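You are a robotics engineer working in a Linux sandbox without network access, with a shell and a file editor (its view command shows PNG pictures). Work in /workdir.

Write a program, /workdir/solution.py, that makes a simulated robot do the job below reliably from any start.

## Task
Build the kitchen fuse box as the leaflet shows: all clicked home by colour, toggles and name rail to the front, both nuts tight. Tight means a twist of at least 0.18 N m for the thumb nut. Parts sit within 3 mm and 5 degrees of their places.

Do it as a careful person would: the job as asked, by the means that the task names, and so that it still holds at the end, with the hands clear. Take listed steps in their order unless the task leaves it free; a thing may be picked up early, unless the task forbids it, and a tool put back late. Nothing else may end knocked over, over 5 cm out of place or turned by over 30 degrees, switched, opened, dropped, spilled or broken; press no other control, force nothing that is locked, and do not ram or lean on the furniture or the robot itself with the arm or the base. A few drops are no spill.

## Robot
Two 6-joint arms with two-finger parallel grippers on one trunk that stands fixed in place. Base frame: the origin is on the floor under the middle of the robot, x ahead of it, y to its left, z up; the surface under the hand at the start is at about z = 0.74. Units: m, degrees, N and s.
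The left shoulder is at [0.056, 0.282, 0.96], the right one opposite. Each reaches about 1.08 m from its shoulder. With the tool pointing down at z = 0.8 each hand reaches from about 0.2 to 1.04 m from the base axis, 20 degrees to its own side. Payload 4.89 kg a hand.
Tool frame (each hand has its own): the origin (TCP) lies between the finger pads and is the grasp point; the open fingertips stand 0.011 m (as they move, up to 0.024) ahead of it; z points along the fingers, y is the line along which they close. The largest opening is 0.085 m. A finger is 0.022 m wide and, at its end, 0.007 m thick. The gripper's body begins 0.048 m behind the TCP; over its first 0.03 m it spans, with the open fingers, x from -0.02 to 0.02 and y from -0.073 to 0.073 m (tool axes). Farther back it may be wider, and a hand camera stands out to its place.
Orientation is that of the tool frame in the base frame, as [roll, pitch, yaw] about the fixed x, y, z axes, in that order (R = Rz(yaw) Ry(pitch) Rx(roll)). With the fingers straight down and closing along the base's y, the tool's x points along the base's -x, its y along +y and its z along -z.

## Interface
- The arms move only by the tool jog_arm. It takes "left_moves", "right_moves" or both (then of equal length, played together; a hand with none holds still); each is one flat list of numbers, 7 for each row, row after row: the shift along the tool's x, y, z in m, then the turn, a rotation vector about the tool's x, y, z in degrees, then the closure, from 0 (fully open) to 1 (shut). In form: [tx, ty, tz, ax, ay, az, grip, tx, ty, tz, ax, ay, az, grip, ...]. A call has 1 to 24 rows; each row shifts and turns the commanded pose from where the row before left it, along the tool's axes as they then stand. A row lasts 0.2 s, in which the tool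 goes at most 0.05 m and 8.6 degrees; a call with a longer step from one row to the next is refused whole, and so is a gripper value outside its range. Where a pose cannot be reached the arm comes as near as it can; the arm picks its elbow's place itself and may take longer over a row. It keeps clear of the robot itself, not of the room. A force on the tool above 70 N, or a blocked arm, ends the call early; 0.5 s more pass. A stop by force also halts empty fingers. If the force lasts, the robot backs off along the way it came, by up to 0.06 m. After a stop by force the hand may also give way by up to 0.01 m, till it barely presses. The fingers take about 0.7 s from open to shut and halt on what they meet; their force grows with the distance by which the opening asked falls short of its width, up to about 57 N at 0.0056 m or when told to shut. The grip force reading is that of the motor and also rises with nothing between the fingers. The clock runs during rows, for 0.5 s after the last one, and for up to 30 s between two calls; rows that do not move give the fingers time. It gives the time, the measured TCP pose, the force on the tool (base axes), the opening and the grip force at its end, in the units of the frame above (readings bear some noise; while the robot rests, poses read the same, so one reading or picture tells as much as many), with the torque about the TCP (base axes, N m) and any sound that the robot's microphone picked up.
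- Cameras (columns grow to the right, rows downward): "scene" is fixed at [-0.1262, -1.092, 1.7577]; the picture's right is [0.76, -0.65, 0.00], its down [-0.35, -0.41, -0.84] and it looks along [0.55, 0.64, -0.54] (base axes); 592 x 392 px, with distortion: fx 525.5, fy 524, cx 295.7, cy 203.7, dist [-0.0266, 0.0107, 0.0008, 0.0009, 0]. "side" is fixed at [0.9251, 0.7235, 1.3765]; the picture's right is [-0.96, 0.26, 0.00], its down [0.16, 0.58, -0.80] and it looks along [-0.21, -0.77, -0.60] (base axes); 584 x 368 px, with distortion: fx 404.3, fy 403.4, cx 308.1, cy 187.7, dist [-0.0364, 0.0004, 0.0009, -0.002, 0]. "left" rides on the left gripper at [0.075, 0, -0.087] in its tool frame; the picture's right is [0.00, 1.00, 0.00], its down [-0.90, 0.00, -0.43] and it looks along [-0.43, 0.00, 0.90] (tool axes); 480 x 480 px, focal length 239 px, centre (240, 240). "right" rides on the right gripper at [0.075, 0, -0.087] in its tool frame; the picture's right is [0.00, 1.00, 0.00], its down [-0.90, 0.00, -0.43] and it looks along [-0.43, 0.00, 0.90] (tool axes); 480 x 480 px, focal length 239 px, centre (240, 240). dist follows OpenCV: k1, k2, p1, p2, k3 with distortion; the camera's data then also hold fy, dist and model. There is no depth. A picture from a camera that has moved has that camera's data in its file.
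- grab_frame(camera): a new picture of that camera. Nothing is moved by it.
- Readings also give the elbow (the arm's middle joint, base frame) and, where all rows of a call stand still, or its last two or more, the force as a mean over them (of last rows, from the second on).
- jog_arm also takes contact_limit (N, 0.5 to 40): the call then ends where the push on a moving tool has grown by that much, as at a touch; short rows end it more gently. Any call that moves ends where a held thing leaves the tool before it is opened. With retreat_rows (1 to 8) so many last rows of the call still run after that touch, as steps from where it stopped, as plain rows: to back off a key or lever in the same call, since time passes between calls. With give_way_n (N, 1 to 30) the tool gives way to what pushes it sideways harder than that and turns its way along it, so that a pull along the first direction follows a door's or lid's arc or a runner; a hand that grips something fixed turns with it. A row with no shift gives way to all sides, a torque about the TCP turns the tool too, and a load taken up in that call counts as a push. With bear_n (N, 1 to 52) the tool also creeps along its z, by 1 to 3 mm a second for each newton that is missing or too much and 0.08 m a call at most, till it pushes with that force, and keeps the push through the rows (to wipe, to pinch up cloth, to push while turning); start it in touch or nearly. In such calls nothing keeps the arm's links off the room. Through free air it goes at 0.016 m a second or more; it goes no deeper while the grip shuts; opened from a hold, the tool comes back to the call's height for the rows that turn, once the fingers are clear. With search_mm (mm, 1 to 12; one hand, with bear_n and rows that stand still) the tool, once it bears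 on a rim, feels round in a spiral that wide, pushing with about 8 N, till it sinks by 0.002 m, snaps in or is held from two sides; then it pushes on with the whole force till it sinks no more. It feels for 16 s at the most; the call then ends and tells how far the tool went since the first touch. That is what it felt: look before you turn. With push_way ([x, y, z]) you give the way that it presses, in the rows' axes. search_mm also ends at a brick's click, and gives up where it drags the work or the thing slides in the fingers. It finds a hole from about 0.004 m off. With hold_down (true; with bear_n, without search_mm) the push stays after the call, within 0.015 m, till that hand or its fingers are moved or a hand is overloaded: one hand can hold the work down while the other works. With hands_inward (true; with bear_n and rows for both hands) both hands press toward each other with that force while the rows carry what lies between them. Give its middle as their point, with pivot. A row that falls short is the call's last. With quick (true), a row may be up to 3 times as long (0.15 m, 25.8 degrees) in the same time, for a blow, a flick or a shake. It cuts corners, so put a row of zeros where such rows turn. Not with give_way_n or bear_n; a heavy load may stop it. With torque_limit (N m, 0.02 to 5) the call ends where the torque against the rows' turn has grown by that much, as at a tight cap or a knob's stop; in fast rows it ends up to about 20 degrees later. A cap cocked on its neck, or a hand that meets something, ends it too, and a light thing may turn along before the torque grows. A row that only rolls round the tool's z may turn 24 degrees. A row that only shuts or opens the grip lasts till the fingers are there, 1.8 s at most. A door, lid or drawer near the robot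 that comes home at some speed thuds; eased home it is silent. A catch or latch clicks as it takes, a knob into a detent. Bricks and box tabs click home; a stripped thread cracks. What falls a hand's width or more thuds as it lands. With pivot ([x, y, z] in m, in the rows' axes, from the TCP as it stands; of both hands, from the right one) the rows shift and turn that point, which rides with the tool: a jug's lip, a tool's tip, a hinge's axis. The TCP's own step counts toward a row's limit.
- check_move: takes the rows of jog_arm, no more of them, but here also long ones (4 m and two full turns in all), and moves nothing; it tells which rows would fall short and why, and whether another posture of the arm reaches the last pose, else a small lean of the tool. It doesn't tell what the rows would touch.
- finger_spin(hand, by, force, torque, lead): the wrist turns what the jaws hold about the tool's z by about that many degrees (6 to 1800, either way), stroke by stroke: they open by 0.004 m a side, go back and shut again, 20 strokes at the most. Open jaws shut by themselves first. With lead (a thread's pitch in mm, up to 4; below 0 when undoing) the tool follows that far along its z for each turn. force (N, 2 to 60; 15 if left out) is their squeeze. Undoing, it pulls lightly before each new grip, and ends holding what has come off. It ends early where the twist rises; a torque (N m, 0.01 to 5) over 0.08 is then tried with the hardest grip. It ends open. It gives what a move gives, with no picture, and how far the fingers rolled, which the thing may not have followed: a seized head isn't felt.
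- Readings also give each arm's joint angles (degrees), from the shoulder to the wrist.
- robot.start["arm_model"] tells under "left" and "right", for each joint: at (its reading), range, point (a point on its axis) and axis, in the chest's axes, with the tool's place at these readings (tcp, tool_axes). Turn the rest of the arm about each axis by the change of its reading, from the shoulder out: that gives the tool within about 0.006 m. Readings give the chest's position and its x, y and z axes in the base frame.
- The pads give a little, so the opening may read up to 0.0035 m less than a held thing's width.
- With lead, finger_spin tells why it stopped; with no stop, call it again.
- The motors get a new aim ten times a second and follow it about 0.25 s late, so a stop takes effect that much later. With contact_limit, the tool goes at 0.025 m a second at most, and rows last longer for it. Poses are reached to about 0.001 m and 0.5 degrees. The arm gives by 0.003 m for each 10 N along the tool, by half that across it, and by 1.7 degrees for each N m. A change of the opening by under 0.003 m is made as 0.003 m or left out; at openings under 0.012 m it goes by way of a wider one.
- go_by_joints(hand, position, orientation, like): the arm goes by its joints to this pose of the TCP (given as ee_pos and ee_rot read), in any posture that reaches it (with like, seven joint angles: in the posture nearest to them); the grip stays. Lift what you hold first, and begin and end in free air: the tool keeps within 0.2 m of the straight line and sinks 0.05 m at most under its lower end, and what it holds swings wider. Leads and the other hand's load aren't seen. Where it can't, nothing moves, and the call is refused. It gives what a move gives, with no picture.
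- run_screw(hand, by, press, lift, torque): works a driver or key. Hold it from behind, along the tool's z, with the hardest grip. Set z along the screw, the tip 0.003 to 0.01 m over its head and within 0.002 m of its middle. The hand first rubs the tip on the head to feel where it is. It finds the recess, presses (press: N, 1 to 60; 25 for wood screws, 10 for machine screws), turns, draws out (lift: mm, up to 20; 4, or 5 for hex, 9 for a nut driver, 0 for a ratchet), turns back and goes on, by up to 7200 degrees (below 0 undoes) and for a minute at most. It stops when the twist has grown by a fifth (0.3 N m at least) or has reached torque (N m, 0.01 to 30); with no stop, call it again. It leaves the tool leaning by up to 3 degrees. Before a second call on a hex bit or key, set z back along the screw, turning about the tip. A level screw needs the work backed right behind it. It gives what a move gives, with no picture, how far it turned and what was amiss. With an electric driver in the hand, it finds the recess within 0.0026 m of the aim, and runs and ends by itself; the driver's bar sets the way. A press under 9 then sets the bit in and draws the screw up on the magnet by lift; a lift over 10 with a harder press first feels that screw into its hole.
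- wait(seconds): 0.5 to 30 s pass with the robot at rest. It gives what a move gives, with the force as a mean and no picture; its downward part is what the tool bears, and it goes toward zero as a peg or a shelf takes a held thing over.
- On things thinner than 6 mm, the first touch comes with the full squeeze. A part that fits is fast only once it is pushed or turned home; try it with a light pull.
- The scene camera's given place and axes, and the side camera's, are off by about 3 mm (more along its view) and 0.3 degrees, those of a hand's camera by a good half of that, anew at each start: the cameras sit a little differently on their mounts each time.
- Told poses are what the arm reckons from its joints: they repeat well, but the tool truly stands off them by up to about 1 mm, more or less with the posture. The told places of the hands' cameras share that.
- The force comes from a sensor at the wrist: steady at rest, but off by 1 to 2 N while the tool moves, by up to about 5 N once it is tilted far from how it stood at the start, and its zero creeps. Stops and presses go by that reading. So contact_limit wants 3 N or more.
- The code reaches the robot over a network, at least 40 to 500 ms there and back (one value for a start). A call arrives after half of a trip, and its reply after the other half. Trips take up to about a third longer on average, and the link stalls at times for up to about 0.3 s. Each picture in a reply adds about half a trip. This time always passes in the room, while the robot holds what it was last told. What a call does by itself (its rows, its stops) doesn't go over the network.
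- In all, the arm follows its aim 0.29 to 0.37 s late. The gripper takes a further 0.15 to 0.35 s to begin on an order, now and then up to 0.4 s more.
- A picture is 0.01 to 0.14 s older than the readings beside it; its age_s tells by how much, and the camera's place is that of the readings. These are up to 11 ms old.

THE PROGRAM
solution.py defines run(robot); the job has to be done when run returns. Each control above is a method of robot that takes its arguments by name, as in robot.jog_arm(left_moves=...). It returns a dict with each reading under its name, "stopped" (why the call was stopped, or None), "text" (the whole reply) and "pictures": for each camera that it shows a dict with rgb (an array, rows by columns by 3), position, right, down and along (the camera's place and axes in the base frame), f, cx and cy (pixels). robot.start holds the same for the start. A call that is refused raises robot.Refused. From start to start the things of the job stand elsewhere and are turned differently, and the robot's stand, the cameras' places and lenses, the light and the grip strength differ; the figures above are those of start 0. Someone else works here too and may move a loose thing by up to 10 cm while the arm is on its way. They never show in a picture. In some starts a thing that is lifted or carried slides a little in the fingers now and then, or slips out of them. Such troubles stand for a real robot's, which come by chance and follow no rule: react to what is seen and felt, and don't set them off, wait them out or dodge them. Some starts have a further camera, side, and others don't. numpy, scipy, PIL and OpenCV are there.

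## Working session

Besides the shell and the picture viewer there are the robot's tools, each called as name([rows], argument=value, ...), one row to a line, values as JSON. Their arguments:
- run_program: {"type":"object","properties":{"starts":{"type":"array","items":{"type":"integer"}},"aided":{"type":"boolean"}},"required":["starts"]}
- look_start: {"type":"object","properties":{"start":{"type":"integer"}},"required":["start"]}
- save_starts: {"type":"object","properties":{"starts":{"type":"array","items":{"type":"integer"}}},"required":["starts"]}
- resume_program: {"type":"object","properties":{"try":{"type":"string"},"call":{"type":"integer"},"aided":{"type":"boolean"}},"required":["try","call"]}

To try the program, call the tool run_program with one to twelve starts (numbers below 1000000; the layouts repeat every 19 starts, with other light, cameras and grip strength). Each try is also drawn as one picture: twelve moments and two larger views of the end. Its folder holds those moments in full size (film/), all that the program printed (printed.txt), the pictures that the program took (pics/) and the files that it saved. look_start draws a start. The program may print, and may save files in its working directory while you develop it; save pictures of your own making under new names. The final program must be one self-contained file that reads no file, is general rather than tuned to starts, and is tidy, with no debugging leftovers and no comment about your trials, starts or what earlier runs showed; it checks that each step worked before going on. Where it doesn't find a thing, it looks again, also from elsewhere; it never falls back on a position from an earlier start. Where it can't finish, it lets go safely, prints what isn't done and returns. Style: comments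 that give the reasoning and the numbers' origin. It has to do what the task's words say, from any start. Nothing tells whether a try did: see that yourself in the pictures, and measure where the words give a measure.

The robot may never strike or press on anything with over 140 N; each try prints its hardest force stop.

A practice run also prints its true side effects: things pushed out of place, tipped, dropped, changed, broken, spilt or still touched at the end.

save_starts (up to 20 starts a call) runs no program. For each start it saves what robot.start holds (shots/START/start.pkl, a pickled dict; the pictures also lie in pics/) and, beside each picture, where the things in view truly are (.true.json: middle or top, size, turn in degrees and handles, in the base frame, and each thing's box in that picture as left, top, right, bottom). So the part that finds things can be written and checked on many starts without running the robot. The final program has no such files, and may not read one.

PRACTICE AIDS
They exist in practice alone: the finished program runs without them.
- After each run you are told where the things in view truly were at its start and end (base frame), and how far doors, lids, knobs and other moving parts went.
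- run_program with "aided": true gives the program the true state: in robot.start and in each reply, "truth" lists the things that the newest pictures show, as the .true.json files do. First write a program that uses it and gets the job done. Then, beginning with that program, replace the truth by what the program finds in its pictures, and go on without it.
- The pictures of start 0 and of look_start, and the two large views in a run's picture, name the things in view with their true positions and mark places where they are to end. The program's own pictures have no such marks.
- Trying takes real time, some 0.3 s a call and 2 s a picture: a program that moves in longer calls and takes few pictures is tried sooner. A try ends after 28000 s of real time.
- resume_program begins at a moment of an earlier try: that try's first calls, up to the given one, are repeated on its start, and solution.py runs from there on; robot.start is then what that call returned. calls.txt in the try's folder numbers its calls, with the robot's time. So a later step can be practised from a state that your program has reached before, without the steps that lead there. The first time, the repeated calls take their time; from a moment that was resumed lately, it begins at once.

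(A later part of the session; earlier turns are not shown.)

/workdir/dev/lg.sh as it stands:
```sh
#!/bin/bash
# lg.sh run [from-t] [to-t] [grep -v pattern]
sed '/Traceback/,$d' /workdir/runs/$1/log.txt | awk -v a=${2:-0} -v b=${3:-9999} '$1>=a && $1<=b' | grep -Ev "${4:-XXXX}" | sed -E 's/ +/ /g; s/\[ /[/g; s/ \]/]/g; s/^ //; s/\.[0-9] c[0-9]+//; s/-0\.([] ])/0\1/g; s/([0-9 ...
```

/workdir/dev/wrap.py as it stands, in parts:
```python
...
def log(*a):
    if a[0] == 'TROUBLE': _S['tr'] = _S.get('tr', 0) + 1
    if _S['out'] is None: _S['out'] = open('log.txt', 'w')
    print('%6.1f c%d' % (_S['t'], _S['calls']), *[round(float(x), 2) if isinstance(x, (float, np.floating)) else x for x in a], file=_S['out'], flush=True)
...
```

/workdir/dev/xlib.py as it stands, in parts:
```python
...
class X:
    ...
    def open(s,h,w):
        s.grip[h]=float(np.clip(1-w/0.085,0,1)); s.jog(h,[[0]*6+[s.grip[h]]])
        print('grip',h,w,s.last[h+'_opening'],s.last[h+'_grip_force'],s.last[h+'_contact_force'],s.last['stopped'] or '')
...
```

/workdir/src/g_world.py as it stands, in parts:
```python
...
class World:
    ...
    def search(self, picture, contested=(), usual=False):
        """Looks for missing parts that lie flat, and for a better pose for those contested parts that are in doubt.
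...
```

```bash
cd /workdir; dev/lg.sh 013_start190 0 9999 'pic |box |held |press|carry|shut|regrip|contact' | cut -c1-150
```

```text
3 STEP neutral bar
10 found earth leakage switch 0.8 [196.6 -109.5 17.5] up [1 0 0]
10 found grey breaker 0.7 [259.7 79.88 36.0] up [0 0 1]
10 found grey breaker 0.7 [374.8 -50.44 36.0] up [0 0 1]
10 found earth bar 0.7 [-25.53 139.86 7] up [0 1 0]
10 found blue breaker 0.7 [269.7 -50.4 36.0] up [0 0 1]
10 found yellow breaker 0.7 [330.08 79.73 36] up [0 0 1]
10 found blue breaker 0.7 [189.95 79.93 36] up [0 0 1]
10 found red breaker 0.7 [321.7 -50.41 36.0] up [0 0 1]
10 found neutral bar 0.6 [33.5 163.01 7] up [0 1 0]
22 found cover 0.8 [-276.93 90.2 36.5] up [0 0 1]
22 found thumb nut 0.7 [-190.5 -100.02 6.9] up [0 0 1]
22 found thumb nut 0.6 [-209.5 -38.97 6.9] up [0 0 1]
34 found busbar 0.7 [-313.4 -78.98 23.1] up [0 0 1]
34 plan neutral bar left put (0, 0) cost 113 tests 2/249 room 1.6 2.0 zone 1 lean 40 50 w 70.0 85.0 80 tip [0 1.65 10.3]
40 review earth bar 0.69 1.0 [0.2 -1.92 0.1] [-0.0 -0.0 -0.4]
40 review neutral bar 0.57 1.0 [0.4 -2.4 0.2] [0 0.0 -0.4]
62 put [0.1 -0.6 -2.1] [-1.4 0.2 -0.3]
65 plan neutral bar left seat (0, 0) cost 22 tests 96/3252 room 6.0 4.6 zone 0 lean 0 0 w 14.0 30 24 tip [0 0 10.5]
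71 review thumb nut 0.22 0.7 [-0.0 -1.8 0.0] [-0.0 -0.01 0]
71 review neutral bar 0.66 1.0 [0.7 -1.15 0.0] [0 -0.0 -0.2]
71 TROUBLE things round the neutral bar are not as they were seen
84 inspect [-209.5 -38.9] 4
84 found thumb nut 0.6 [-207.5 -38.46 7.2] up [0 0 1]
84 plan neutral bar left seat (0, 0) cost 22 tests 82/3252 room 6.0 4.6 zone 0 lean 0 0 w 14.0 30 24 tip [0 0 10.5]
91 review neutral bar 0.65 1.0 [0.0 -0.0 -0.0] [0 0.0 -0.0]
138 STEP earth bar
138 plan earth bar left put (0, 0) cost 122 tests 53/28556 room 4.3 4.1 zone 2 lean 10 10 w 22.0 38 32 tip [-0.1 -0.99 11]
145 review earth bar 0.86 1.0 [0.2 0.8 -0.1] [0.01 0.0 -0.1]
151 TROUBLE the fingers have missed the earth bar
161 inspect [-23.77 140.2] 4
161 review blue breaker 0.69 0.8 [0.9 -2.87 0.0] [0.04 0.03 0.2]
161 found earth bar 0.8 [24.64 157.4 7.0] up [0 1 0]
161 plan earth bar left put (0, 0) cost 126 tests 26/28210 room 4.1 4.1 zone 2 lean 10 10 w 22.0 38 32 tip [-0.1 -0.99 11]
172 review earth bar 0.85 1.0 [-0.38 0 -0.0] [0.02 0.03 0.0]
190 put [-0.27 0.0 -0.2] [-0.1 -0.5 0.9]
194 plan earth bar left put (0, 0) cost 106 tests 2/492 room 1.6 2.0 zone 1 lean 40 50 w 70.0 85.0 80 tip [0 1.65 10.3]
199 review earth bar 0.61 1.0 [0.9 -0.4 -0.0] [0 0 -0.3]
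217 put [0.2 -0.11 0.7] [1.5 0.9 1.3]
220 plan earth bar left seat (0, 0) cost 32 tests 23/3248 room 6.0 3.1 zone 0 lean 0 0 w 14.0 30 24 tip [0 0 9]
225 review earth bar 0.62 1.0 [-0.2 -1.4 0.1] [-0.01 0.0 -0.4]
269 STEP earth leakage switch
269 plan earth leakage switch right put (0, 0) cost 127 tests 152/20827 room 1.8 5.9 zone 0 lean 30 60 w 45.0 61 55 tip [1 0 55.5]
284 review earth leakage switch 0.79 1.0 [-0.3 -0.62 0.1] [0 -0.01 0.0]
304 put [0.4 -0.1 0.7] [-0.2 -0.1 0.1]
307 plan earth leakage switch right seat (0, 0) cost 19 tests 2/2252 room 6.0 6.0 zone 0 lean 0 0 w 45.0 61 55 tip [0 0 46.5]
310 review earth leakage switch 0.63 1.0 [-0.4 -0.88 0.0] [0.02 0.0 -0.1]
354 STEP yellow breaker
354 plan yellow breaker right seat (0, 0) cost 24 tests 29/826 room 5.3 3.0 zone 0 lean 0 0 w 45.0 61 55 tip [4 0 51]
359 review blue breaker 0.70 0.8 [-1.85 3.84 0.0] [-0.0 -0.0 -0.1]
359 review yellow breaker 0.74 1.0 [-0.87 0.67 0.1] [-0.1 0.0 -0.1]
402 STEP blue breaker
402 plan blue breaker right seat (0, 0) cost 20 tests 54/942 room 6.0 6.0 zone 0 lean 0 0 w 45.0 61 55 tip [8 0 46.5]
407 review blue breaker 0.75 1.0 [-0.1 -0.31 0] [0 0.0 -0.1]
446 STEP blue breaker
446 plan blue breaker right seat (0, 0) cost 22 tests 54/1162 room 6.0 6.0 zone 0 lean 0 0 w 45.0 61 55 tip [8 0 46.5]
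450 review blue breaker 0.67 1.0 [-0.52 0.45 0.0] [-0.03 0.12 0.1]
489 STEP grey breaker
489 plan grey breaker right seat (0, 0) cost 20 tests 54/842 room 6.0 6.0 zone 0 lean 0 0 w 45.0 61 55 tip [8 0 46.5]
495 review red breaker 0.75 0.8 [-1.17 0.4 -0.0] [-0.08 0.09 0.4]
495 review grey breaker 0.78 1.0 [-0.92 0.47 0.0] [-0.02 0.0 -0.1]
534 STEP grey breaker
534 plan grey breaker right seat (0, 0) cost 40 tests 77/842 room 3.0 3.0 zone 0 lean 0 0 w 45.0 61 55 tip [4 0 57]
543 review red breaker 0.67 1.0 [0.9 -1.28 0.0] [0.0 -0.0 -0.3]
543 review grey breaker 0.73 1.0 [-0.2 -1.01 0.0] [-0.03 0.0 -0.0]
585 STEP red breaker
585 plan red breaker right seat (0, 0) cost 21 tests 46/996 room 6.0 6.0 zone 0 lean 0 0 w 45.0 61 55 tip [8 0 46.5]
589 review red breaker 0.74 1.0 [0.0 -0.4 -0.0] [-0.04 0.01 0.0]
627 STEP busbar
627 plan busbar left seat (0, 0) cost 52 tests 13/292 room 6.0 6.0 zone 0 lean 0 0 w 7.0 23 17 tip [0 -9.5 15]
637 review thumb nut 0.67 1.0 [0.2 -2.6 -0.0] [-0.0 -0.01 0]
637 review busbar 0.85 0.9 [0.1 -0.03 0.0] [0.02 0 0.0]
672 STEP cover
672 plan cover left seat (0, 0) cost 22 tests 4/440 room 6.0 3.8 zone 0 lean 0 0 w 16.0 32 21 tip [0 -44 64]
677 review cover 0.80 0.9 [-0.2 -0.7 0.1] [0.05 0.1 0.2]
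716 cover 0.8 [1.2 -0.18 1.1] [-0.0 -0.13 0.0]
716 STEP thumb nut
716 plan thumb nut left seat (0, 0) cost 30 tests 2/530 room 6.0 6.0 zone 0 lean 0 0 w 27.0 43 37 tip [0 0 6.5]
721 review thumb nut 0.73 1.0 [-0.7 -0.0 -0.1] [-0.02 0.04 0]
755 stroke 332.0 [3.3 0 0.1] [0.0 -0.1 0.0] 
765 stroke 331.7 [0.3 -0.4 0.1] [0.0 -0.05 0.0] 
775 stroke 331.4 [-0.2 -1 -0.5] [0.3 -0.07 0.0] 
785 stroke 331.5 [-0.5 -0.6 -0.5] [0.1 -0.23 0.0] 
795 stroke 332.1 [0.1 -0.6 -0.6] [0.0 -0.04 0.0] 
806 stroke 331.9 [-0.5 -1.8 -0.4] [0.0 -0.14 0.0] 
841 SPIN {'hand': 'left', 'by': 540, 'force': 30, 'torque': 0.27, 'lead': 1} -0.1] | right_mean force: [-0.14, -0.25, 0.0] | right_moment: [0.0, -0.03
841 STOP the twist at the wrist rose to the torque asked for
844 STEP thumb nut
844 plan thumb nut left seat (0, 0) cost 32 tests 5/506 room 6.0 6.0 zone 0 lean 0 0 w 27.0 43 37 tip [0 0 6.5]
848 review thumb nut 0.75 1.0 [0.44 1.26 0.0] [0.0 -0.03 0]
892 stroke 331.6 [-0.8 -2.2 2.1] [0.1 -0.13 0.0] 
902 stroke 331.6 [-0.8 -1.5 0] [0.1 -0.14 0.0] 
912 stroke 331.7 [-0.6 -1.4 -0.1] [0.1 -0.11 0.0] 
925 stroke 332.0 [-0.9 -1.2 2.2] [0.1 -0.11 0.0] 
936 stroke 332.0 [-0.9 -0.8 -0.3] [0.0 -0.15 0.0] 
947 stroke 332.0 [-1.2 -0.6 -0.2] [0.0 -0.16 0.0] 
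983 SPIN {'hand': 'left', 'by': 540, 'force': 30, 'torque': 0.27, 'lead': 1} .3] | right_mean force: [-0.38, -0.35, 0.1] | right_moment: [-0.03, -0.04
983 STOP the twist at the wrist rose to the torque asked for
994 END cpu 95.8
```

```bash
cd /workdir; ls -la runs/013_start190 runs/013_start191; find runs -name 'pics' | head; find . -name '*.png' | grep -v runs/ | sed 's#/[^/]*$##' | sort | uniq -c | head -30; cat runs/013_start190/printed.txt
```

```text
runs/013_start190:
total 1832
drwxr-xr-x  2 agent agent    4096 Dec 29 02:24 .
drwxr-xr-x 57 agent agent    4096 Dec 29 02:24 ..
-rw-r--r--  1 agent agent    7993 Jan  1  1970 calls.txt
-rw-r--r--  1 agent agent 1532762 Jan  1  1970 film.png
-rw-r--r--  1 agent agent   20628 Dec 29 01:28 log.txt
-rw-r--r--  1 agent agent  170153 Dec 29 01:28 notes.pkl
-rw-r--r--  1 agent agent     144 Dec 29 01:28 printed.txt
-rw-r--r--  1 agent agent  119723 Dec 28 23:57 solution.py

runs/013_start191:
total 1720
drwxr-xr-x  2 agent agent    4096 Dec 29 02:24 .
drwxr-xr-x 57 agent agent    4096 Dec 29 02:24 ..
-rw-r--r--  1 agent agent    8080 Jan  1  1970 calls.txt
-rw-r--r--  1 agent agent 1430677 Jan  1  1970 film.png
-rw-r--r--  1 agent agent   22339 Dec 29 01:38 log.txt
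-rw-r--r--  1 agent agent  157965 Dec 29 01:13 notes.pkl
-rw-r--r--  1 agent agent     150 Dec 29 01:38 printed.txt
-rw-r--r--  1 agent agent  119723 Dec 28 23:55 solution.py
      4 ./shots/0/pics
      4 ./shots/1/pics
      4 ./shots/10/pics
      4 ./shots/11/pics
      4 ./shots/12/pics
      4 ./shots/13/pics
      4 ./shots/14/pics
      4 ./shots/15/pics
      4 ./shots/16/pics
      4 ./shots/17/pics
      4 ./shots/18/pics
      4 ./shots/2/pics
      4 ./shots/3/pics
      4 ./shots/4/pics
      4 ./shots/5/pics
      4 ./shots/6/pics
      4 ./shots/7/pics
      4 ./shots/8/pics
      4 ./shots/9/pics
      4 ./start0/pics
     34 ./tmp
Trying again: things round the neutral bar are not as they were seen
Trying again: the fingers have missed the earth bar
The fuse box is built.
```

```bash
cd /workdir; for s in runs/013_start*; do echo "== $s"; grep -E 'TROUBLE|HEARD|REACH|STOP|END|touch|searched| cover ' $s/log.txt | grep -v 'twist at the wrist rose' | cut -c1-150; done
```

```text
== runs/013_start190
  22.1 c7    found cover 0.84 [-276.93   90.2    36.51] up [0. 0. 1.]
  71.0 c23 TROUBLE things round the neutral bar are not as they were seen
 131.7 c49   STOP stopped in row 2 (left hand): it sank and bears again, or is held from two sides; the commanded pose is now the measured one
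 131.7 c49    searched [-2.17 -1.49  1.18] stopped in row 2 (left hand): it sank and bears again, or is held from two sides; the commanded pose is now
 151.2 c59 TROUBLE the fingers have missed the earth bar
 262.4 c105   STOP stopped in row 2 (left hand): it sank and bears again, or is held from two sides; the commanded pose is now the measured one
 262.4 c105    searched [-2.02 -1.01  0.96] stopped in row 2 (left hand): it sank and bears again, or is held from two sides; the commanded pose is no
 672.8 c304  plan cover left seat (0, 0) cost 22 tests 4/440 room 6.0 3.8 zone 0 lean 0 0 w 16.0 32 21 tip [  0. -44.  64.]
 677.3 c306    review cover 0.80 0.92 [-0.28 -0.7   0.11] [0.05 0.1  0.24]
 716.6 c327    cover 0.83 [ 1.24 -0.18  1.18] [-0.07 -0.13  0.04]
 881.1 c376   STOP stopped in row 2 (left hand): it sank and bears again, or is held from two sides; the commanded pose is now the measured one
 881.1 c376    searched [-1.72 -0.31  5.95] stopped in row 2 (left hand): it sank and bears again, or is held from two sides; the commanded pose is no
 994.5 c396 END cpu 95.8
== runs/013_start191
  19.4 c7    found cover 0.81 [-275.97   91.08   36.53] up [-0.  0.  1.]
 114.1 c47   STOP stopped in row 2 (left hand): it sank and bears again, or is held from two sides; the commanded pose is now the measured one
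 114.1 c47    searched [ 0.8  -0.38  1.6 ] stopped in row 2 (left hand): it sank and bears again, or is held from two sides; the commanded pose is now
 213.0 c90    searched [ 0.94 -1.92  2.08] None
 582.6 c288  plan cover left seat (0, 0) cost 22 tests 4/436 room 6.0 3.8 zone 0 lean 0 0 w 16.0 32 21 tip [  0. -44.  64.]
 586.8 c290    review cover 0.77 0.92 [-0.39  1.2   0.2 ] [ 0.05 -0.01  0.08]
 634.7 c305    searched [-2.35  0.9   0.22] None
 640.7 c312    cover 0.84 [-0.89 -0.42  1.17] [ 0.1  -0.1  -0.28]
 783.4 c351   STOP stopped in row 20 (left hand): the held thing left the tool; the commanded pose is now the measured one
 783.4 c351 TROUBLE the thumb nut has left the fingers
 839.3 c376   STOP stopped in row 2 (left hand): it sank and bears again, or is held from two sides; the commanded pose is now the measured one
 839.3 c376    searched [ 0.72  0.49 -0.53] stopped in row 2 (left hand): it sank and bears again, or is held from two sides; the commanded pose is no
1089.1 c400 END cpu 95.87
== runs/013_start192
  28.0 c9    found cover 0.87 [-276.85   90.66   36.7 ] up [-0. -0.  1.]
  74.1 c25    searched [-2.26  0.54  1.06] None
 492.8 c242  plan cover right seat (0, 0) cost 37 tests 26/662 room 6.0 3.8 zone 0 lean 0 0 w 16.0 32 21 tip [ 14. -44.  64.]
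 497.5 c244    review cover 0.84 0.93 [ 0.2  -0.52 -0.15] [-0.16 -0.04  0.  ]
 528.4 c260    cover 0.82 [-0.35 -0.2   0.85] [ 0.02 -0.03 -0.01]
 795.0 c325 END cpu 82.13
== runs/013_start194
  21.4 c7    found cover 0.75 [-276.69   90.04   36.45] up [ 0. -0.  1.]
 163.8 c62   STOP stopped in row 2 (right hand): it sank and bears again, or is held from two sides; the commanded pose is now the measured one
 163.8 c62    searched [-0.59 -0.34  1.57] stopped in row 2 (right hand): it sank and bears again, or is held from two sides; the commanded pose is no
 263.7 c106   STOP stopped in row 2 (right hand): it sank and bears again, or is held from two sides; the commanded pose is now the measured one
 263.7 c106    searched [-0.99  0.1   1.59] stopped in row 2 (right hand): it sank and bears again, or is held from two sides; the commanded pose is n
 329.8 c140 TROUBLE things round the yellow breaker are not as they were seen
 399.2 c174 TROUBLE things round the blue breaker are not as they were seen
 656.2 c309  plan cover left seat (0, 0) cost 22 tests 4/404 room 6.0 3.8 zone 0 lean 0 0 w 16.0 32 21 tip [  0. -44.  64.]
 660.5 c311    review cover 0.77 0.92 [0.85 1.88 0.38] [ 0.07 -0.01  0.12]
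 695.3 c326   STOP stopped in row 2 (left hand): it sank and bears again, or is held from two sides; the commanded pose is now the measured one
 695.3 c326    searched [-0.43 -1.31  0.81] stopped in row 2 (left hand): it sank and bears again, or is held from two sides; the commanded pose is no
 701.6 c333    cover 0.85 [ 0.13 -0.24  1.63] [-0.09 -0.2   0.21]
 732.8 c349   STOP stopped in row 2 (left hand): it sank and bears again, or is held from two sides; the commanded pose is now the measured one
 732.8 c349    searched [-0.28 -1.35  5.92] stopped in row 2 (left hand): it sank and bears again, or is held from two sides; the commanded pose is no
 977.8 c404 END cpu 112.81
== runs/013_start195
  18.9 c7    found cover 0.84 [-276.94   89.93   36.42] up [ 0. -0.  1.]
 130.6 c55   STOP stopped in row 2 (left hand): it sank and bears again, or is held from two sides; the commanded pose is now the measured one
 130.6 c55    searched [0.35 1.27 0.52] stopped in row 2 (left hand): it sank and bears again, or is held from two sides; the commanded pose is now th
 222.7 c99   STOP stopped in row 2 (left hand): it sank and bears again, or is held from two sides; the commanded pose is now the measured one
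 222.7 c99    searched [0.54 0.57 0.89] stopped in row 2 (left hand): it sank and bears again, or is held from two sides; the commanded pose is now th
 243.8 c111   STOP stopped in row 6 (left hand): the held thing left the tool; the commanded pose is now the measured one
 243.8 c111 TROUBLE the earth leakage switch has left the fingers
 617.7 c298  plan cover left seat (0, 0) cost 22 tests 4/436 room 6.0 3.8 zone 0 lean 0 0 w 16.0 32 21 tip [  0. -44.  64.]
 621.6 c300    review cover 0.84 0.92 [-2.11  0.8   0.37] [0.1  0.02 0.18]
 657.4 c322    cover 0.83 [-0.11 -1.84  0.81] [-0.09 -0.01  0.12]
 919.9 c390 END cpu 148.43
== runs/013_start196
  28.3 c9    found cover 0.89 [-276.58   89.82   36.57] up [-0.  0.  1.]
 105.2 c45   STOP stopped in row 1 (right hand): the held thing left the tool; the commanded pose is now the measured one
 105.2 c45 TROUBLE the neutral bar has left the fingers
 163.9 c69   STOP stopped in row 2 (right hand): it sank and bears again, or is held from two sides; the commanded pose is now the measured one
 163.9 c69    searched [-0.51 -0.63  1.57] stopped in row 2 (right hand): it sank and bears again, or is held from two sides; the commanded pose is no
 230.8 c102   STOP stopped in row 2 (right hand): it sank and bears again, or is held from two sides; the commanded pose is now the measured one
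 230.8 c102    searched [-1.02 -0.64  1.53] stopped in row 2 (right hand): it sank and bears again, or is held from two sides; the commanded pose is n
 266.6 c120 TROUBLE things round the earth leakage switch are not as they were seen
 323.6 c150   STOP stopped in row 7 (right hand): the held thing left the tool; the commanded pose is now the measured one
 323.6 c150 TROUBLE the yellow breaker has left the fingers
 521.1 c260   STOP stopped in row 6 (right hand): the held thing left the tool; the commanded pose is now the measured one
 521.1 c260 TROUBLE the grey breaker has left the fingers
 659.3 c338  plan cover right seat (0, 0) cost 37 tests 24/660 room 6.0 3.8 zone 0 lean 0 0 w 16.0 32 21 tip [ 14. -44.  64.]
 663.6 c340    review cover 0.80 0.94 [-0.57 -0.02  0.22] [-0.14  0.04  0.05]
 695.4 c360    cover 0.82 [-0.55  0.88  0.97] [ 0.14 -0.11  0.36]
 950.1 c427 END cpu 142.13
== runs/013_start197
  29.5 c9    found cover 0.84 [-277.72   88.99   36.89] up [-0.  0.  1.]
 100.9 c39   STOP stopped in row 2 (left hand): it sank and bears again, or is held from two sides; the commanded pose is now the measured one
 100.9 c39    searched [ 1.66 -0.63  2.72] stopped in row 2 (left hand): it sank and bears again, or is held from two sides; the commanded pose is now
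 122.3 c54    searched [-4.43  5.72  6.4 ] None
 135.8 c61   STOP stopped in row 2 (left hand): it sank and bears again, or is held from two sides; the commanded pose is now the measured one
 135.8 c61    searched [ 3.87 -1.08  4.13] stopped in row 2 (left hand): it sank and bears again, or is held from two sides; the commanded pose is now
 150.8 c68   STOP stopped in row 2 (left hand): it sank and bears again, or is held from two sides; the commanded pose is now the measured one
 150.8 c68    searched [ 1.58 -0.75  4.12] stopped in row 2 (left hand): it sank and bears again, or is held from two sides; the commanded pose is now
 152.0 c69 TROUBLE the neutral bar does not go into its place
 207.3 c99   STOP stopped in row 2 (left hand): it sank and bears again, or is held from two sides; the commanded pose is now the measured one
 207.3 c99    searched [ 0.35 -1.36  1.13] stopped in row 2 (left hand): it sank and bears again, or is held from two sides; the commanded pose is now
 240.5 c118 TROUBLE things round the earth bar are not as they were seen
 297.4 c144   STOP stopped in row 2 (left hand): it sank and bears again, or is held from two sides; the commanded pose is now the measured one
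 297.4 c144    searched [ 0.34 -1.04  1.15] stopped in row 2 (left hand): it sank and bears again, or is held from two sides; the commanded pose is no
 653.0 c338  plan cover left seat (0, 0) cost 22 tests 4/436 room 6.0 3.8 zone 0 lean 0 0 w 16.0 32 21 tip [  0. -44.  64.]
 657.0 c340    review cover 0.80 0.93 [ 1.78 -0.66 -0.26] [-0.2  -0.06 -0.08]
 691.5 c356   STOP stopped in row 2 (left hand): it sank and bears again, or is held from two sides; the commanded pose is now the measured one
 691.5 c356    searched [ 1.27 -1.02  0.04] stopped in row 2 (left hand): it sank and bears again, or is held from two sides; the commanded pose is no
 696.8 c363    cover 0.85 [1.21 0.52 0.77] [ 0.31  0.12 -0.45]
 958.0 c431 END cpu 98.96
== runs/013_start199
  22.4 c7    found cover 0.84 [-275.57   89.25   36.29] up [ 0. -0.  1.]
 109.0 c45   STOP stopped in row 2 (right hand): it sank and bears again, or is held from two sides; the commanded pose is now the measured one
 109.0 c45    searched [-1.29  0.18  1.38] stopped in row 2 (right hand): it sank and bears again, or is held from two sides; the commanded pose is no
 207.8 c90   STOP stopped in row 2 (right hand): it sank and bears again, or is held from two sides; the commanded pose is now the measured one
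 207.8 c90    searched [-0.15  0.06  1.27] stopped in row 2 (right hand): it sank and bears again, or is held from two sides; the commanded pose is no
 556.3 c280  plan cover left seat (0, 0) cost 51 tests 34/178 room 6.0 3.8 zone 0 lean 10 10 w 16.0 32 21 tip [ -3.78 -44.    65.4 ]
 560.6 c282    review cover 0.76 0.95 [2.98 0.35 0.45] [-0.04 -0.02 -0.17]
 592.9 c297   STOP stopped in row 2 (left hand): it sank and bears again, or is held from two sides; the commanded pose is now the measured one
 592.9 c297    searched [-0.34 -0.7   0.38] stopped in row 2 (left hand): it sank and bears again, or is held from two sides; the commanded pose is no
 598.6 c304    cover 0.81 [0.07 0.5  1.12] [ 0.25 -0.09  0.08]
 876.0 c377 END cpu 82.48
== runs/013_start201
  29.6 c9    found cover 0.88 [-276.96   89.78   36.79] up [-0. -0.  1.]
 181.4 c66   STOP stopped in row 2 (left hand): it sank and bears again, or is held from two sides; the commanded pose is now the measured one
 181.4 c66    searched [ 1.6  -1.31  2.54] stopped in row 2 (left hand): it sank and bears again, or is held from two sides; the commanded pose is now
 240.7 c117 TROUBLE the neutral bar does not go into its place
 308.8 c148   STOP stopped in row 2 (left hand): it sank and bears again, or is held from two sides; the commanded pose is now the measured one
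 308.8 c148    searched [-2.02 -1.9   2.25] stopped in row 2 (left hand): it sank and bears again, or is held from two sides; the commanded pose is no
 397.9 c190   STOP stopped in row 2 (left hand): it sank and bears again, or is held from two sides; the commanded pose is now the measured one
 397.9 c190    searched [-1.44 -1.24  1.33] stopped in row 2 (left hand): it sank and bears again, or is held from two sides; the commanded pose is no
 745.9 c372  plan cover left seat (0, 0) cost 22 tests 4/476 room 6.0 3.8 zone 0 lean 0 0 w 16.0 32 21 tip [  0. -44.  64.]
 750.0 c374    review cover 0.82 0.92 [ 1.36 -1.32 -0.21] [-0.25 -0.08 -0.21]
 782.2 c388   STOP stopped in row 2 (left hand): it sank and bears again, or is held from two sides; the commanded pose is now the measured one
 782.2 c388    searched [ 0.26 -1.13  0.65] stopped in row 2 (left hand): it sank and bears again, or is held from two sides; the commanded pose is no
 788.2 c395    cover 0.83 [0.82 0.86 1.34] [ 0.26 -0.03  0.19]
1043.1 c463 END cpu 133.43
== runs/013_start202
  21.6 c7    found cover 0.83 [-276.73   90.39   36.45] up [0. 0. 1.]
 135.3 c49   STOP stopped in row 2 (left hand): it sank and bears again, or is held from two sides; the commanded pose is now the measured one
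 135.3 c49    searched [ 1.16 -0.57  1.65] stopped in row 2 (left hand): it sank and bears again, or is held from two sides; the commanded pose is now
 232.2 c92   STOP stopped in row 2 (left hand): it sank and bears again, or is held from two sides; the commanded pose is now the measured one
 232.2 c92    searched [ 1.19 -0.47  1.47] stopped in row 2 (left hand): it sank and bears again, or is held from two sides; the commanded pose is now
 618.1 c282  plan cover left seat (0, 0) cost 22 tests 4/436 room 6.0 3.8 zone 0 lean 0 0 w 16.0 32 21 tip [  0. -44.  64.]
 622.7 c284    review cover 0.79 0.92 [-1.3   2.2   0.16] [-0.01  0.03 -0.01]
 663.2 c306    cover 0.85 [0.18 0.78 0.6 ] [0.1  0.   0.29]
 809.7 c344 TROUBLE the fingers have missed the thumb nut
 868.3 c370   STOP stopped in row 2 (left hand): it sank and bears again, or is held from two sides; the commanded pose is now the measured one
 868.3 c370    searched [ 0.64 -1.22  5.89] stopped in row 2 (left hand): it sank and bears again, or is held from two sides; the commanded pose is no
 979.9 c390 END cpu 90.08
== runs/013_start205
  21.0 c7    found cover 0.85 [-276.13   89.38   36.56] up [-0.  0.  1.]
 109.5 c45   STOP stopped in row 2 (right hand): it sank and bears again, or is held from two sides; the commanded pose is now the measured one
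 109.5 c45    searched [-0.19 -0.22  1.53] stopped in row 2 (right hand): it sank and bears again, or is held from two sides; the commanded pose is no
 147.3 c65 TROUBLE things round the earth bar are not as they were seen
 545.2 c279  plan cover left seat (0, 0) cost 53 tests 4/350 room 6.0 3.8 zone 0 lean 0 0 w 16.0 32 21 tip [  0. -44.  64.]
 556.0 c282    review cover 0.81 0.92 [1.15 0.47 0.33] [-0.01  0.08  0.23]
 589.7 c302    cover 0.83 [0.44 0.83 1.25] [0.03 0.08 0.03]
 764.4 c355   STOP stopped in row 2 (right hand): it sank and bears again, or is held from two sides; the commanded pose is now the measured one
 764.4 c355    searched [-1.01 -0.33  6.54] stopped in row 2 (right hand): it sank and bears again, or is held from two sides; the commanded pose is n
 869.4 c374 END cpu 90.54
== runs/013_start208
  31.2 c9    found cover 0.89 [-277.41   88.95   36.91] up [-0.  0.  1.]
 107.7 c41   STOP stopped in row 2 (left hand): it sank and bears again, or is held from two sides; the commanded pose is now the measured one
 107.7 c41    searched [ 0.4  -1.    2.17] stopped in row 2 (left hand): it sank and bears again, or is held from two sides; the commanded pose is now
 128.0 c55   STOP stopped in row 2 (left hand): it sank and bears again, or is held from two sides; the commanded pose is now the measured one
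 128.0 c55    searched [ 1.86 -1.31  2.61] stopped in row 2 (left hand): it sank and bears again, or is held from two sides; the commanded pose is now
 151.7 c69   STOP stopped in row 2 (left hand): it sank and bears again, or is held from two sides; the commanded pose is now the measured one
 151.7 c69    searched [-1.4  -0.6   0.88] stopped in row 2 (left hand): it sank and bears again, or is held from two sides; the commanded pose is now
 179.8 c92   HEARD ['heard: pop']
 181.1 c94  plan cover left put (0, 0) cost 24 tests 4/12692 room 6.0 6.0 zone 0 lean 0 0 w 16.0 32 26 tip [  0. -44.  64.]
 208.1 c96    review cover 0.85 0.92 [ 1.59 -1.34 -0.32] [-0.22  0.02  0.01]
 377.0 c168   STOP stopped in row 6 (right hand): the held thing left the tool; the commanded pose is now the measured one
 377.0 c168 TROUBLE the earth leakage switch has left the fingers
 492.6 c227 TROUBLE things round the blue breaker are not as they were seen
 737.0 c357  plan cover left seat (0, 0) cost 24 tests 9/672 room 6.0 3.8 zone 0 lean 0 0 w 16.0 32 21 tip [ -4. -44.  64.]
 740.4 c359    review cover 0.89 0.92 [0.77 0.21 0.08] [-0.1  -0.06 -0.26]
 778.2 c380    cover 0.84 [0.97 1.2  1.2 ] [ 0.2  -0.26  0.2 ]
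1050.2 c448 END cpu 134.07
```

```bash
cd /workdir; dev/lg.sh 013_start208 40 185 'STOP|carry' | cut -c1-160
```

```text
41 pic 7 right
41 review earth bar 0.53 1.0 [3.22 2.75 0.0] [0 0 1.1]
41 review neutral bar 0.62 1.0 [2.74 0.71 0.0] [0 0.01 0.2]
48 shut 22.1 [-0.3 -0.2 -0.3]
62 put [0.0 -0.0 -2.1] [-1.8 4.2 4.5]
64 plan neutral bar left seat (0, 0) cost 191 tests 140/157 room 6.0 2.1 zone 0 lean 60 30 w 14.0 30 24 tip [18.77 0 13.5]
76 pic 8 left
76 review neutral bar 0.72 1.0 [2.29 0.1 -0.0] [-0.0 -0.01 0.2]
81 shut 13.9 [1.68 2.2 -3.4]
93 pic 9 left
93 box 0.53 0.8 [0.27 0.96 1.0] [-0.0 -0.1 0.1]
93 held 0.57 other 0.60 moved [0.74 0.09 0.6] [0.11 0.07 1.5] [0.1 -0.03 0.0]
97 pic 10 left
97 box 0.51 0.7 [0.85 0.87 0.7] [-0.0 -0.07 0.0]
97 held 0.63 other 0.63 moved [0.0 -0.01 0.0] [0.1 -0.0 -0.1] [-0.05 0.05 0.0]
103 contact [0.37 0.15 6.7] [-0.2 -0.52 1.9]
107 searched [0.4 -1 2.1]  2 (left hand): it sank and bears again, or is held from two sides
108 press 14 [-1.4 -0.12 5.9] [0.5 -0.3 0] 
110 press 26 [-4.05 4.88 19.9] [1 -1.6 0] 
111 press 37 [-5.35 6.18 32.3] [0.9 -1.7 -0.1] 
112 press 47 [-3.45 7.88 38.9] [0.7 -1.6 -1] 
113 press 56 [-4.15 6.38 47.6] [0.9 -1.7 -1.8] 
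114 press 58 [-0.05 4.48 50.4] [0.6 -2.3 -4] 
118 pic 11 left
118 box 0.53 0.7 [1.23 0.92 0.7] [-0.0 -0.0 -0.0]
118 held 0.40 other 0.52 moved [0.32 0.01 0.2] [-0.68 0.0 -2.4] [0.0 -0.3 -0.0]
123 contact [0.29 0.38 5.5] [0.16 0.42 1.4]
128 searched [1.8 -1.31 2.6]  2 (left hand): it sank and bears again, or is held from two sides
129 press 14 [-1.34 1.72 6.5] [0.5 -0.2 0] 
130 press 26 [-4.14 5.52 19.8] [0.9 -0.6 -0.1] 
131 press 37 [-3.64 5.82 27.7] [0.4 -1.6 -1] 
132 press 47 [-4.54 8.02 38.4] [0.4 -1.5 -1.2] 
134 press 56 [-5.74 8.82 48.0] [0.4 -1.6 -1.3] 
135 press 58 [2.96 4.52 52.5] [0.4 -1.6 -1.4] 
138 pic 12 left
138 box 0.48 0.7 [0.74 1 0.6] [0.0 -0.0 -0.1]
138 held 0.58 other 0.57 moved [-1.2 -0.0 -0.9] [-0.4 -0.0 -2.7] [0.03 0.1 -0.0]
143 contact [1.65 1.28 6.1] [0.19 2.03 1.7]
151 searched [-1.4 -0.6 0.8]  2 (left hand): it sank and bears again, or is held from two sides
152 press 14 [-3.41 2.73 6.5] [0.1 -0.3 -0.2] 
154 press 26 [-4.41 4.73 20.3] [0.3 -0.8 -0.6] 
155 press 37 [-3.21 7.93 31.8] [0.3 -0.8 -0.6] 
156 press 47 [-2.31 5.73 41.3] [0.3 -0.8 -0.6] 
157 press 56 [-3.91 8.33 50.7] [0.3 -0.8 -0.6] 
158 press 58 [0.59 3.93 53.8] [0.2 -0.7 -0.5] 
162 pic 13 left
162 box 0.47 0.7 [0.79 1.09 0.8] [0 -0.0 -0.0]
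162 held 0.64 other 0.64 moved [-1.02 0.0 -0.8] [-0.4 0.0 -1.6] [0 -0.4 -0.0]
168 contact [-0.5 -0.77 1.3] [-0.2 -0.2 1.2]
169 press 14 [-1.16 2.1 9.6] [0.4 -0.5 0.1] 
171 press 26 [-4.56 8.6 19.6] [0.5 -0.5 -0.4] 
172 press 37 [-0.06 5.3 30.6] [0.4 -0.5 -0.3] 
173 press 47 [-5.06 7.7 41.4] [0.4 -0.5 -0.3] 
174 press 56 [-1.96 6.7 50.7] [0.3 -0.5 -0.3] 
175 press 58 [-2.86 6.1 55] [0.3 -0.4 -0.3] 
179 HEARD ['heard: pop']
181 pic 14 left
181 STEP earth bar
181 plan cover left put (0, 0) cost 24 tests 4/12692 room 6.0 6.0 zone 0 lean 0 0 w 16.0 32 26 tip [0 -44 64]
```

```bash
cd /workdir; dev/lg.sh 013_start197 75 215 'STOP|carry| pic' | cut -c1-160
```

```text
82 box 0.63 0.8 [0.5 -1.03 0.7] [0.01 0.0 -0.1]
82 held 0.60 other 0.63 moved [0.2 -0.02 0.2] [1.29 0 -0.9] [-0.08 0.4 -0.1]
86 box 0.60 0.7 [0.7 -1.15 0.8] [0.06 0.0 -0.0]
86 held 0.63 other 0.62 moved [-0.0 -0.0 -0.0] [-0.0 -0.0 -0.0] [0.0 -0.0 -0.0]
91 contact [0.96 0.21 6.1] [0.05 1.4 1]
100 searched [1.6 -0.63 2.7]  2 (left hand): it sank and bears again, or is held from two sides
101 press 14 [-4.55 2.1 6.1] [0.1 -0.2 0] 
102 press 26 [-7.55 6.6 21.4] [-0.1 -0.3 0] 
104 press 37 [-3.35 6.6 32] [-0.3 -0.3 -0.1] 
105 press 47 [-5.55 6.7 41.5] [-0.3 -0.2 -0.3] 
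105 press 56 [-2.75 5.6 49] [-0.2 -0.5 -2.6] 
106 press 58 [-4.05 5.9 52.9] [-0.2 -0.5 -3] 
110 box 0.59 0.7 [0.8 -0.87 0.8] [0.04 0 -0.0]
110 held 0.46 other 0.56 moved [0 -0.0 -0.1] [-1.03 0.0 -3.1] [-0.0 -0.93 0.0]
115 contact [-0.43 0.62 6.6] [-0.0 -0.04 1.5]
122 searched [-4.43 5.72 6.4] None
123 box 0.58 0.7 [1.3 -1.24 0.7] [-0.0 -0.0 -0.2]
123 held 0.60 other 0.59 moved [0.07 0.0 -0.0] [0.17 0 -0.1] [0.08 0.3 -0.1]
128 contact [0.82 1.58 7.2] [-0.74 0.2 1.7]
135 searched [3.8 -1.08 4.1]  2 (left hand): it sank and bears again, or is held from two sides
136 box 0.56 0.7 [1.3 -1.32 0.7] [0.0 -0.0 -0.1]
136 held 0.62 other 0.61 moved [-0.23 0.0 -0.0] [-0.57 0.05 0.2] [-0.0 -0.34 0.0]
141 contact [-0.9 -1.05 6.7] [0.1 -0.08 2.1]
150 searched [1.5 -0.75 4.1]  2 (left hand): it sank and bears again, or is held from two sides
152 TROUBLE the neutral bar does not go into its place
159 put [0.0 -0.08 1.2] [-2.4 -1.5 1.2]
172 inspect [0.0 -224.9] 4
172 review thumb nut 0.68 1.0 [3.5 -0.21 0.0] [0.0 -0.02 0]
172 found neutral bar 0.6 [1.0 -223.69 0.8] up [0 0 1]
172 plan neutral bar left seat (0, 0) cost 27 tests 15/2172 room 6.0 3.1 zone 0 lean 0 0 w 14.0 30 24 tip [0 0 9]
179 review neutral bar 0.58 1.0 [-0.4 -0.2 -0.2] [-0.04 0.01 0.2]
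185 shut 14.0 [0.2 -0.71 0.1]
193 box 0.61 0.7 [0.2 -1.43 0.7] [-0.01 0.0 -0.1]
193 held 0.57 other 0.56 moved [0.1 -0.09 0.1] [0.0 -0.06 0.3] [-0.12 0.53 0]
198 box 0.54 0.6 [0.1 -1.62 0.8] [0.01 0.1 -0.0]
198 held 0.54 other 0.52 moved [-0.1 -0.0 -0.0] [0.5 -0.0 -0.7] [-0.0 -0.8 -0.2]
203 contact [0.52 0.18 6.4] [0.08 0.58 0.8]
207 searched [0.3 -1.36 1.1]  2 (left hand): it sank and bears again, or is held from two sides
208 press 14 [-0.22 1.18 7.5] [0.3 0 -0.3] 
209 press 26 [-5.52 1.58 25.1] [0.4 0.4 -1.3] heard: snap
212 STEP earth bar
212 plan earth bar left put (-10, 0) cost 117 tests 54/26366 room 4.6 4.6 zone 1 lean 10 10 w 70.0 85.0 80 tip [0 -0.54 9.0]
```

```bash
cd /workdir; dev/lg.sh 013_start201 120 320 'STOP|carry| pic' | cut -c1-160
```

```text
124 shut 70.1 [0.8 -1.4 -0.4]
138 put [0.7 -0.3 -2.1] [-0.5 1.4 2.2]
140 plan neutral bar left seat (0, 0) cost 22 tests 90/3660 room 6.0 4.6 zone 0 lean 0 0 w 14.0 30 24 tip [0 0 10.5]
145 review neutral bar 0.61 1.0 [1.1 -0.58 0] [0 0.0 -0.0]
151 shut 13.9 [-0.2 -0.46 0.6]
160 box 0.70 0.5 [0.0 -0.21 0.8] [-0.0 -0.0 -0.0]
160 held 0.58 other 0.56 moved [-0.13 0.0 -0.0] [-0.09 0.0 -0.2] [-0.0 -1.42 0.0]
165 box 0.67 0.4 [0.2 -0.11 1.0] [-0.1 -0.0 -0.0]
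165 held 0.55 other 0.54 moved [-0.04 0.0 -0.0] [0.03 0.0 -0.1] [-0.0 -0.12 0.0]
170 contact [-0.44 0.08 5.8] [0.0 -0.05 1.3]
181 searched [1.6 -1.31 2.5]  2 (left hand): it sank and bears again, or is held from two sides
182 press 14 [-2.58 0.65 7.6] [-0.1 -0.1 0] 
183 press 26 [-7.38 2.55 26.9] [-0.1 -0.2 -0.1] 
184 press 37 [-5.08 1.15 35.9] [-0.1 -0.2 -0.1] 
185 press 47 [-5.98 1.55 44.7] [0 0 -1.3] 
186 press 56 [-2.48 1.65 48.1] [-0.3 -0.3 -6.1] 
187 press 58 [-2.0 -0.35 55.2] [-0.1 -0.3 -7.3] 
191 box 0.67 0.4 [0.1 -0.54 1.0] [-0.0 -0.11 0.0]
191 held 0.31 other 0.31 moved [1.11 0.19 0.5] [1.1 0.19 0.8] [0.2 -1.54 0.0]
197 contact [0.0 -0.5 -4.1] [0.2 -0.14 0.9]
198 press 14 [-3.4 1.06 15.6] [0.1 -0.1 -0.1] 
199 press 26 [-6.5 1.96 27.0] [0.2 -0.2 -0.1] 
200 press 37 [-2.5 -0.04 35.0] [0.1 -0.2 -0.1] 
201 press 47 [-4.8 2.56 49.1] [0.2 -0.3 -0.2] 
202 press 56 [-3.1 1.66 54.6] [0.2 -0.3 -0.2] 
203 press 58 [-1.4 0.76 58.2] [0.1 -0.3 -0.2] 
207 box 0.68 0.4 [0.0 -0.31 0.6] [-0.0 -0.05 0.1]
207 held 0.29 other 0.33 moved [0.1 0.07 0.1] [2.8 0.0 -2.5] [0.02 0.02 0.0]
213 contact [1.91 1.17 1.7] [0.0 -0.05 0.8]
214 press 14 [-3.8 -0.05 14.0] [0 -0.3 -0.4] 
215 press 26 [-1.7 -1.85 18.0] [-0.3 -1.1 -4.6] 
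217 press 37 [-6.42 4.55 39.2] [-0.2 -1 -4.7] 
218 press 47 [-6.62 1.55 44.6] [-0.2 -0.9 -4.8] 
219 press 56 [-2.52 1.95 51.7] [-0.3 -0.7 -6.7] 
220 press 58 [-4.02 2.65 57.7] [-0.3 -0.7 -6.8] 
224 box 0.68 0.4 [0.1 -0.3 1.1] [-0.0 -0.03 0.0]
224 held 0.22 other 0.28 moved [0.61 0.01 0.4] [-0.1 -0.1 -3.4] [-0.17 2.17 0.0]
230 contact [-1.4 -1.3 -3.8] [0.28 0.29 0.6]
231 press 14 [-3.62 3.19 14.4] [0.2 -0.1 -0.5] 
232 press 26 [-1.02 2.19 23.8] [0.3 -0.1 -0.5] 
233 press 37 [-2.12 2.49 38.3] [0.8 -0.3 -0.3] 
234 press 47 [-4.42 2.99 49.2] [0.8 -0.4 -0.3] 
235 press 56 [-3.02 2.09 54.2] [0.8 -0.4 -0.3] 
236 press 58 [-1.32 1.09 57.6] [0.8 -0.4 -0.3] 
240 TROUBLE the neutral bar does not go into its place
249 put [0.29 0.5 -7.4] [-0.1 -1.3 0.3]
263 inspect [-150.5 -224.7] 4
263 found neutral bar 0.6 [-152.2 -222.71 0.6] up [0 0 1]
263 plan neutral bar left seat (0, 0) cost 27 tests 21/3720 room 6.0 3.1 zone 0 lean 0 0 w 14.0 30 24 tip [0 0 9]
271 review thumb nut 0.72 1.0 [1.8 -1.26 0.0] [0.0 -0.01 0]
271 review neutral bar 0.51 1.0 [-0.3 -0.9 -0.0] [-0.02 0.02 0.0]
276 shut 13.9 [-0.1 -0.56 0.6]
286 box 0.60 0.7 [1.45 0.13 0.6] [0.0 -0.04 0.0]
286 held 0.54 other 0.53 moved [0.37 0.03 0.3] [0.64 0.03 0.1] [0.0 -0.82 0.0]
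290 box 0.51 0.6 [1.14 0.23 0.6] [0.0 -0.05 0.0]
290 held 0.56 other 0.57 moved [-0.0 -0.0 -0.0] [1.0 -0.0 -1.1] [-0.05 0.2 -0.0]
295 contact [0.46 0.23 6.6] [0.7 -0.31 1.1]
308 searched [-2.0 -1.9 2.2]  2 (left hand): it sank and bears again, or is held from two sides
309 press 14 [-1.51 0.39 7.9] [0 -0.3 -0.7] 
311 press 26 [-7.41 3.09 24.0] [0 0.2 -2.8] heard: snap
315 STEP earth bar
315 plan earth bar left put (0, 0) cost 108 tests 24/34480 room 4.9 5.0 zone 1 lean 0 0 w 70.0 85.0 80 tip [0 -2 9]
319 review earth bar 0.75 1.0 [0.46 0.94 0.0] [0 0 -0.4]
```

```bash
cd /workdir; sed -n 66,98p runs/013_start208/calls.txt | tr '\n' ';'; echo; sed -n '/^ 16[0-9]\.\|^ 17[0-9]\.\|^ 18[01]\./p' runs/013_start208/log.txt | cut -c1-150
```

```text
66 141.2 s jog_arm;67 142.5 s jog_arm;68 143.9 s jog_arm;69 151.7 s jog_arm;70 152.8 s jog_arm;71 154.0 s jog_arm;72 155.3 s jog_arm;73 156.3 s jog_arm;74 157.3 s jog_arm;75 158.4 s jog_arm;76 160.0 s jog_arm;77 161.5 s jog_arm;78 162.6 s jog_arm;79 162.8 s grab_frame;80 164.7 s jog_arm;81 165.7 s jog_arm;82 166.9 s jog_arm;83 168.5 s jog_arm;84 169.8 s jog_arm;85 171.0 s jog_arm;86 172.3 s jog_arm;87 173.5 s jog_arm;88 174.6 s jog_arm;89 175.6 s jog_arm;90 177.2 s jog_arm;91 178.4 s jog_arm;92 179.8 s jog_arm;93 181.1 s jog_arm;94 181.2 s grab_frame;95 208.1 s jog_arm;96 208.2 s grab_frame;97 209.6 s jog_arm;98 212.2 s jog_arm;
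 162.6 c79   pic 13 left
 162.6 c79    box 0.47 0.77 [0.79 1.09 0.88] [-0.   -0.08 -0.09]
 162.6 c79    held 0.64 other 0.64 moved [-1.02  0.02 -0.8 ] [-0.4   0.01 -1.62] [ 0.   -0.46 -0.05]
 168.5 c83    contact [-0.59 -0.77  1.36] [-0.26 -0.2   1.2 ]
 169.8 c84    press 14 [-1.16  2.1   9.6 ] [ 0.4 -0.5  0.1] 
 171.0 c85    press 26 [-4.56  8.6  19.6 ] [ 0.5 -0.5 -0.4] 
 172.3 c86    press 37 [-0.06  5.3  30.6 ] [ 0.4 -0.5 -0.3] 
 173.5 c87    press 47 [-5.06  7.7  41.4 ] [ 0.4 -0.5 -0.3] 
 174.6 c88    press 56 [-1.96  6.7  50.7 ] [ 0.3 -0.5 -0.3] 
 175.6 c89    press 58 [-2.86  6.1  55.  ] [ 0.3 -0.4 -0.3] 
 179.8 c92   HEARD ['heard: pop']
 181.1 c94   pic 14 left
 181.1 c94 STEP earth bar
 181.1 c94  plan cover left put (0, 0) cost 24 tests 4/12692 room 6.0 6.0 zone 0 lean 0 0 w 16.0 32 26 tip [  0. -44.  64.]
```

```bash
cd /workdir; python - <<'E'
import re,glob
import numpy as np
rows={}
for d in sorted(glob.glob('runs/013_start*')):
    step=None;side=None;out=[]
    for l in open(d+'/log.txt'):
        m=re.search(r'STEP (.*)',l)
        if m: step=m.group(1)
        m=re.search(r'plan (.*) (left|right) seat .* lean (\d+) (\d+)',l)
        if m: side=m.group(2)[0]+m.group(4)
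        m=re.search(r'(contact|searched) \[([^\]]*)\]',l)
        if m and 'bar' in step and step!='busbar':
            out.append(f"{step[0]}{side} {m.group(1)[0]}"+str(np.round(np.array(m.group(2).split(),float),1).tolist()).replace(' ',''))
        if 'heard: snap' in l and step in('neutral bar','earth bar'):
            out.append('SNAP'+l.split('press')[1].split()[0]+' |')
    print(d[-3:],' '.join(out))
E
```

```text
190 nl0 c[0.1,-0.0,5.2] nl0 s[-2.2,-1.5,1.2] SNAP26 | el0 c[-0.3,-0.2,5.3] el0 s[-2.0,-1.0,1.0] SNAP26 |
191 nl0 c[-0.4,0.5,6.2] nl0 s[0.8,-0.4,1.6] SNAP26 | el0 c[-0.1,-0.3,5.7] el0 s[0.9,-1.9,2.1] SNAP37 |
192 nr0 c[-0.1,0.2,6.2] nr0 s[-2.3,0.5,1.1] SNAP26 | er0 c[-0.0,0.8,2.0] SNAP26 |
194 nr0 c[0.8,-0.4,5.6] nr0 s[-0.6,-0.3,1.6] SNAP26 | er0 c[-0.3,0.9,6.0] er0 s[-1.0,0.1,1.6] SNAP37 |
195 nl0 c[-0.1,-0.4,5.4] nl0 s[0.4,1.3,0.5] SNAP26 | el0 c[-0.0,0.1,5.4] el0 s[0.5,0.6,0.9] SNAP26 |
196 nr0 c[0.2,-0.4,5.3] nr0 s[-0.5,-0.6,1.6] SNAP26 | er0 c[-0.4,-0.2,6.1] er0 s[-1.0,-0.6,1.5] SNAP26 |
197 nl30 c[1.0,0.2,6.2] nl30 s[1.7,-0.6,2.7] nl30 c[-0.4,0.6,6.6] nl30 s[-4.4,5.7,6.4] nl30 c[0.8,1.6,7.2] nl30 s[3.9,-1.1,4.1] nl30 c[-0.9,-1.0,6.8] nl30 s[1.6,-0.8,4.1] nl0 c[0.5,0.2,6.4] nl0 s[0.4,-1.4,1.1] SNAP26 | el0 c[-0.2,-0.3,5.8] el0 s[0.3,-1.0,1.2] SNAP26 |
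199 nr10 c[-0.2,-0.0,5.0] nr10 s[-1.3,0.2,1.4] SNAP37 | er0 c[0.3,-0.6,5.9] er0 s[-0.2,0.1,1.3] SNAP26 |
201 nl0 c[-0.4,0.1,5.8] nl0 s[1.6,-1.3,2.5] nl0 c[0.0,-0.5,-4.1] nl0 c[1.9,1.2,1.8] nl0 c[-1.5,-1.4,-3.9] nl0 c[0.5,0.2,6.6] nl0 s[-2.0,-1.9,2.2] SNAP26 | el0 c[0.2,-0.1,5.4] el0 s[-1.4,-1.2,1.3] SNAP26 |
202 nl0 c[-0.4,-0.2,5.8] nl0 s[1.2,-0.6,1.6] SNAP26 | el0 c[-0.8,0.1,6.0] el0 s[1.2,-0.5,1.5] SNAP26 |
205 nr0 c[0.2,0.2,5.7] nr0 s[-0.2,-0.2,1.5] SNAP37 | er0 c[-0.1,0.3,1.7] SNAP37 |
208 nl30 c[0.4,0.2,6.8] nl30 s[0.4,-1.0,2.2] nl30 c[0.3,0.4,5.5] nl30 s[1.9,-1.3,2.6] nl30 c[1.6,1.3,6.1] nl30 s[-1.4,-0.6,0.9] nl30 c[-0.6,-0.8,1.4] er0 c[0.2,0.2,2.0] SNAP26 |
```

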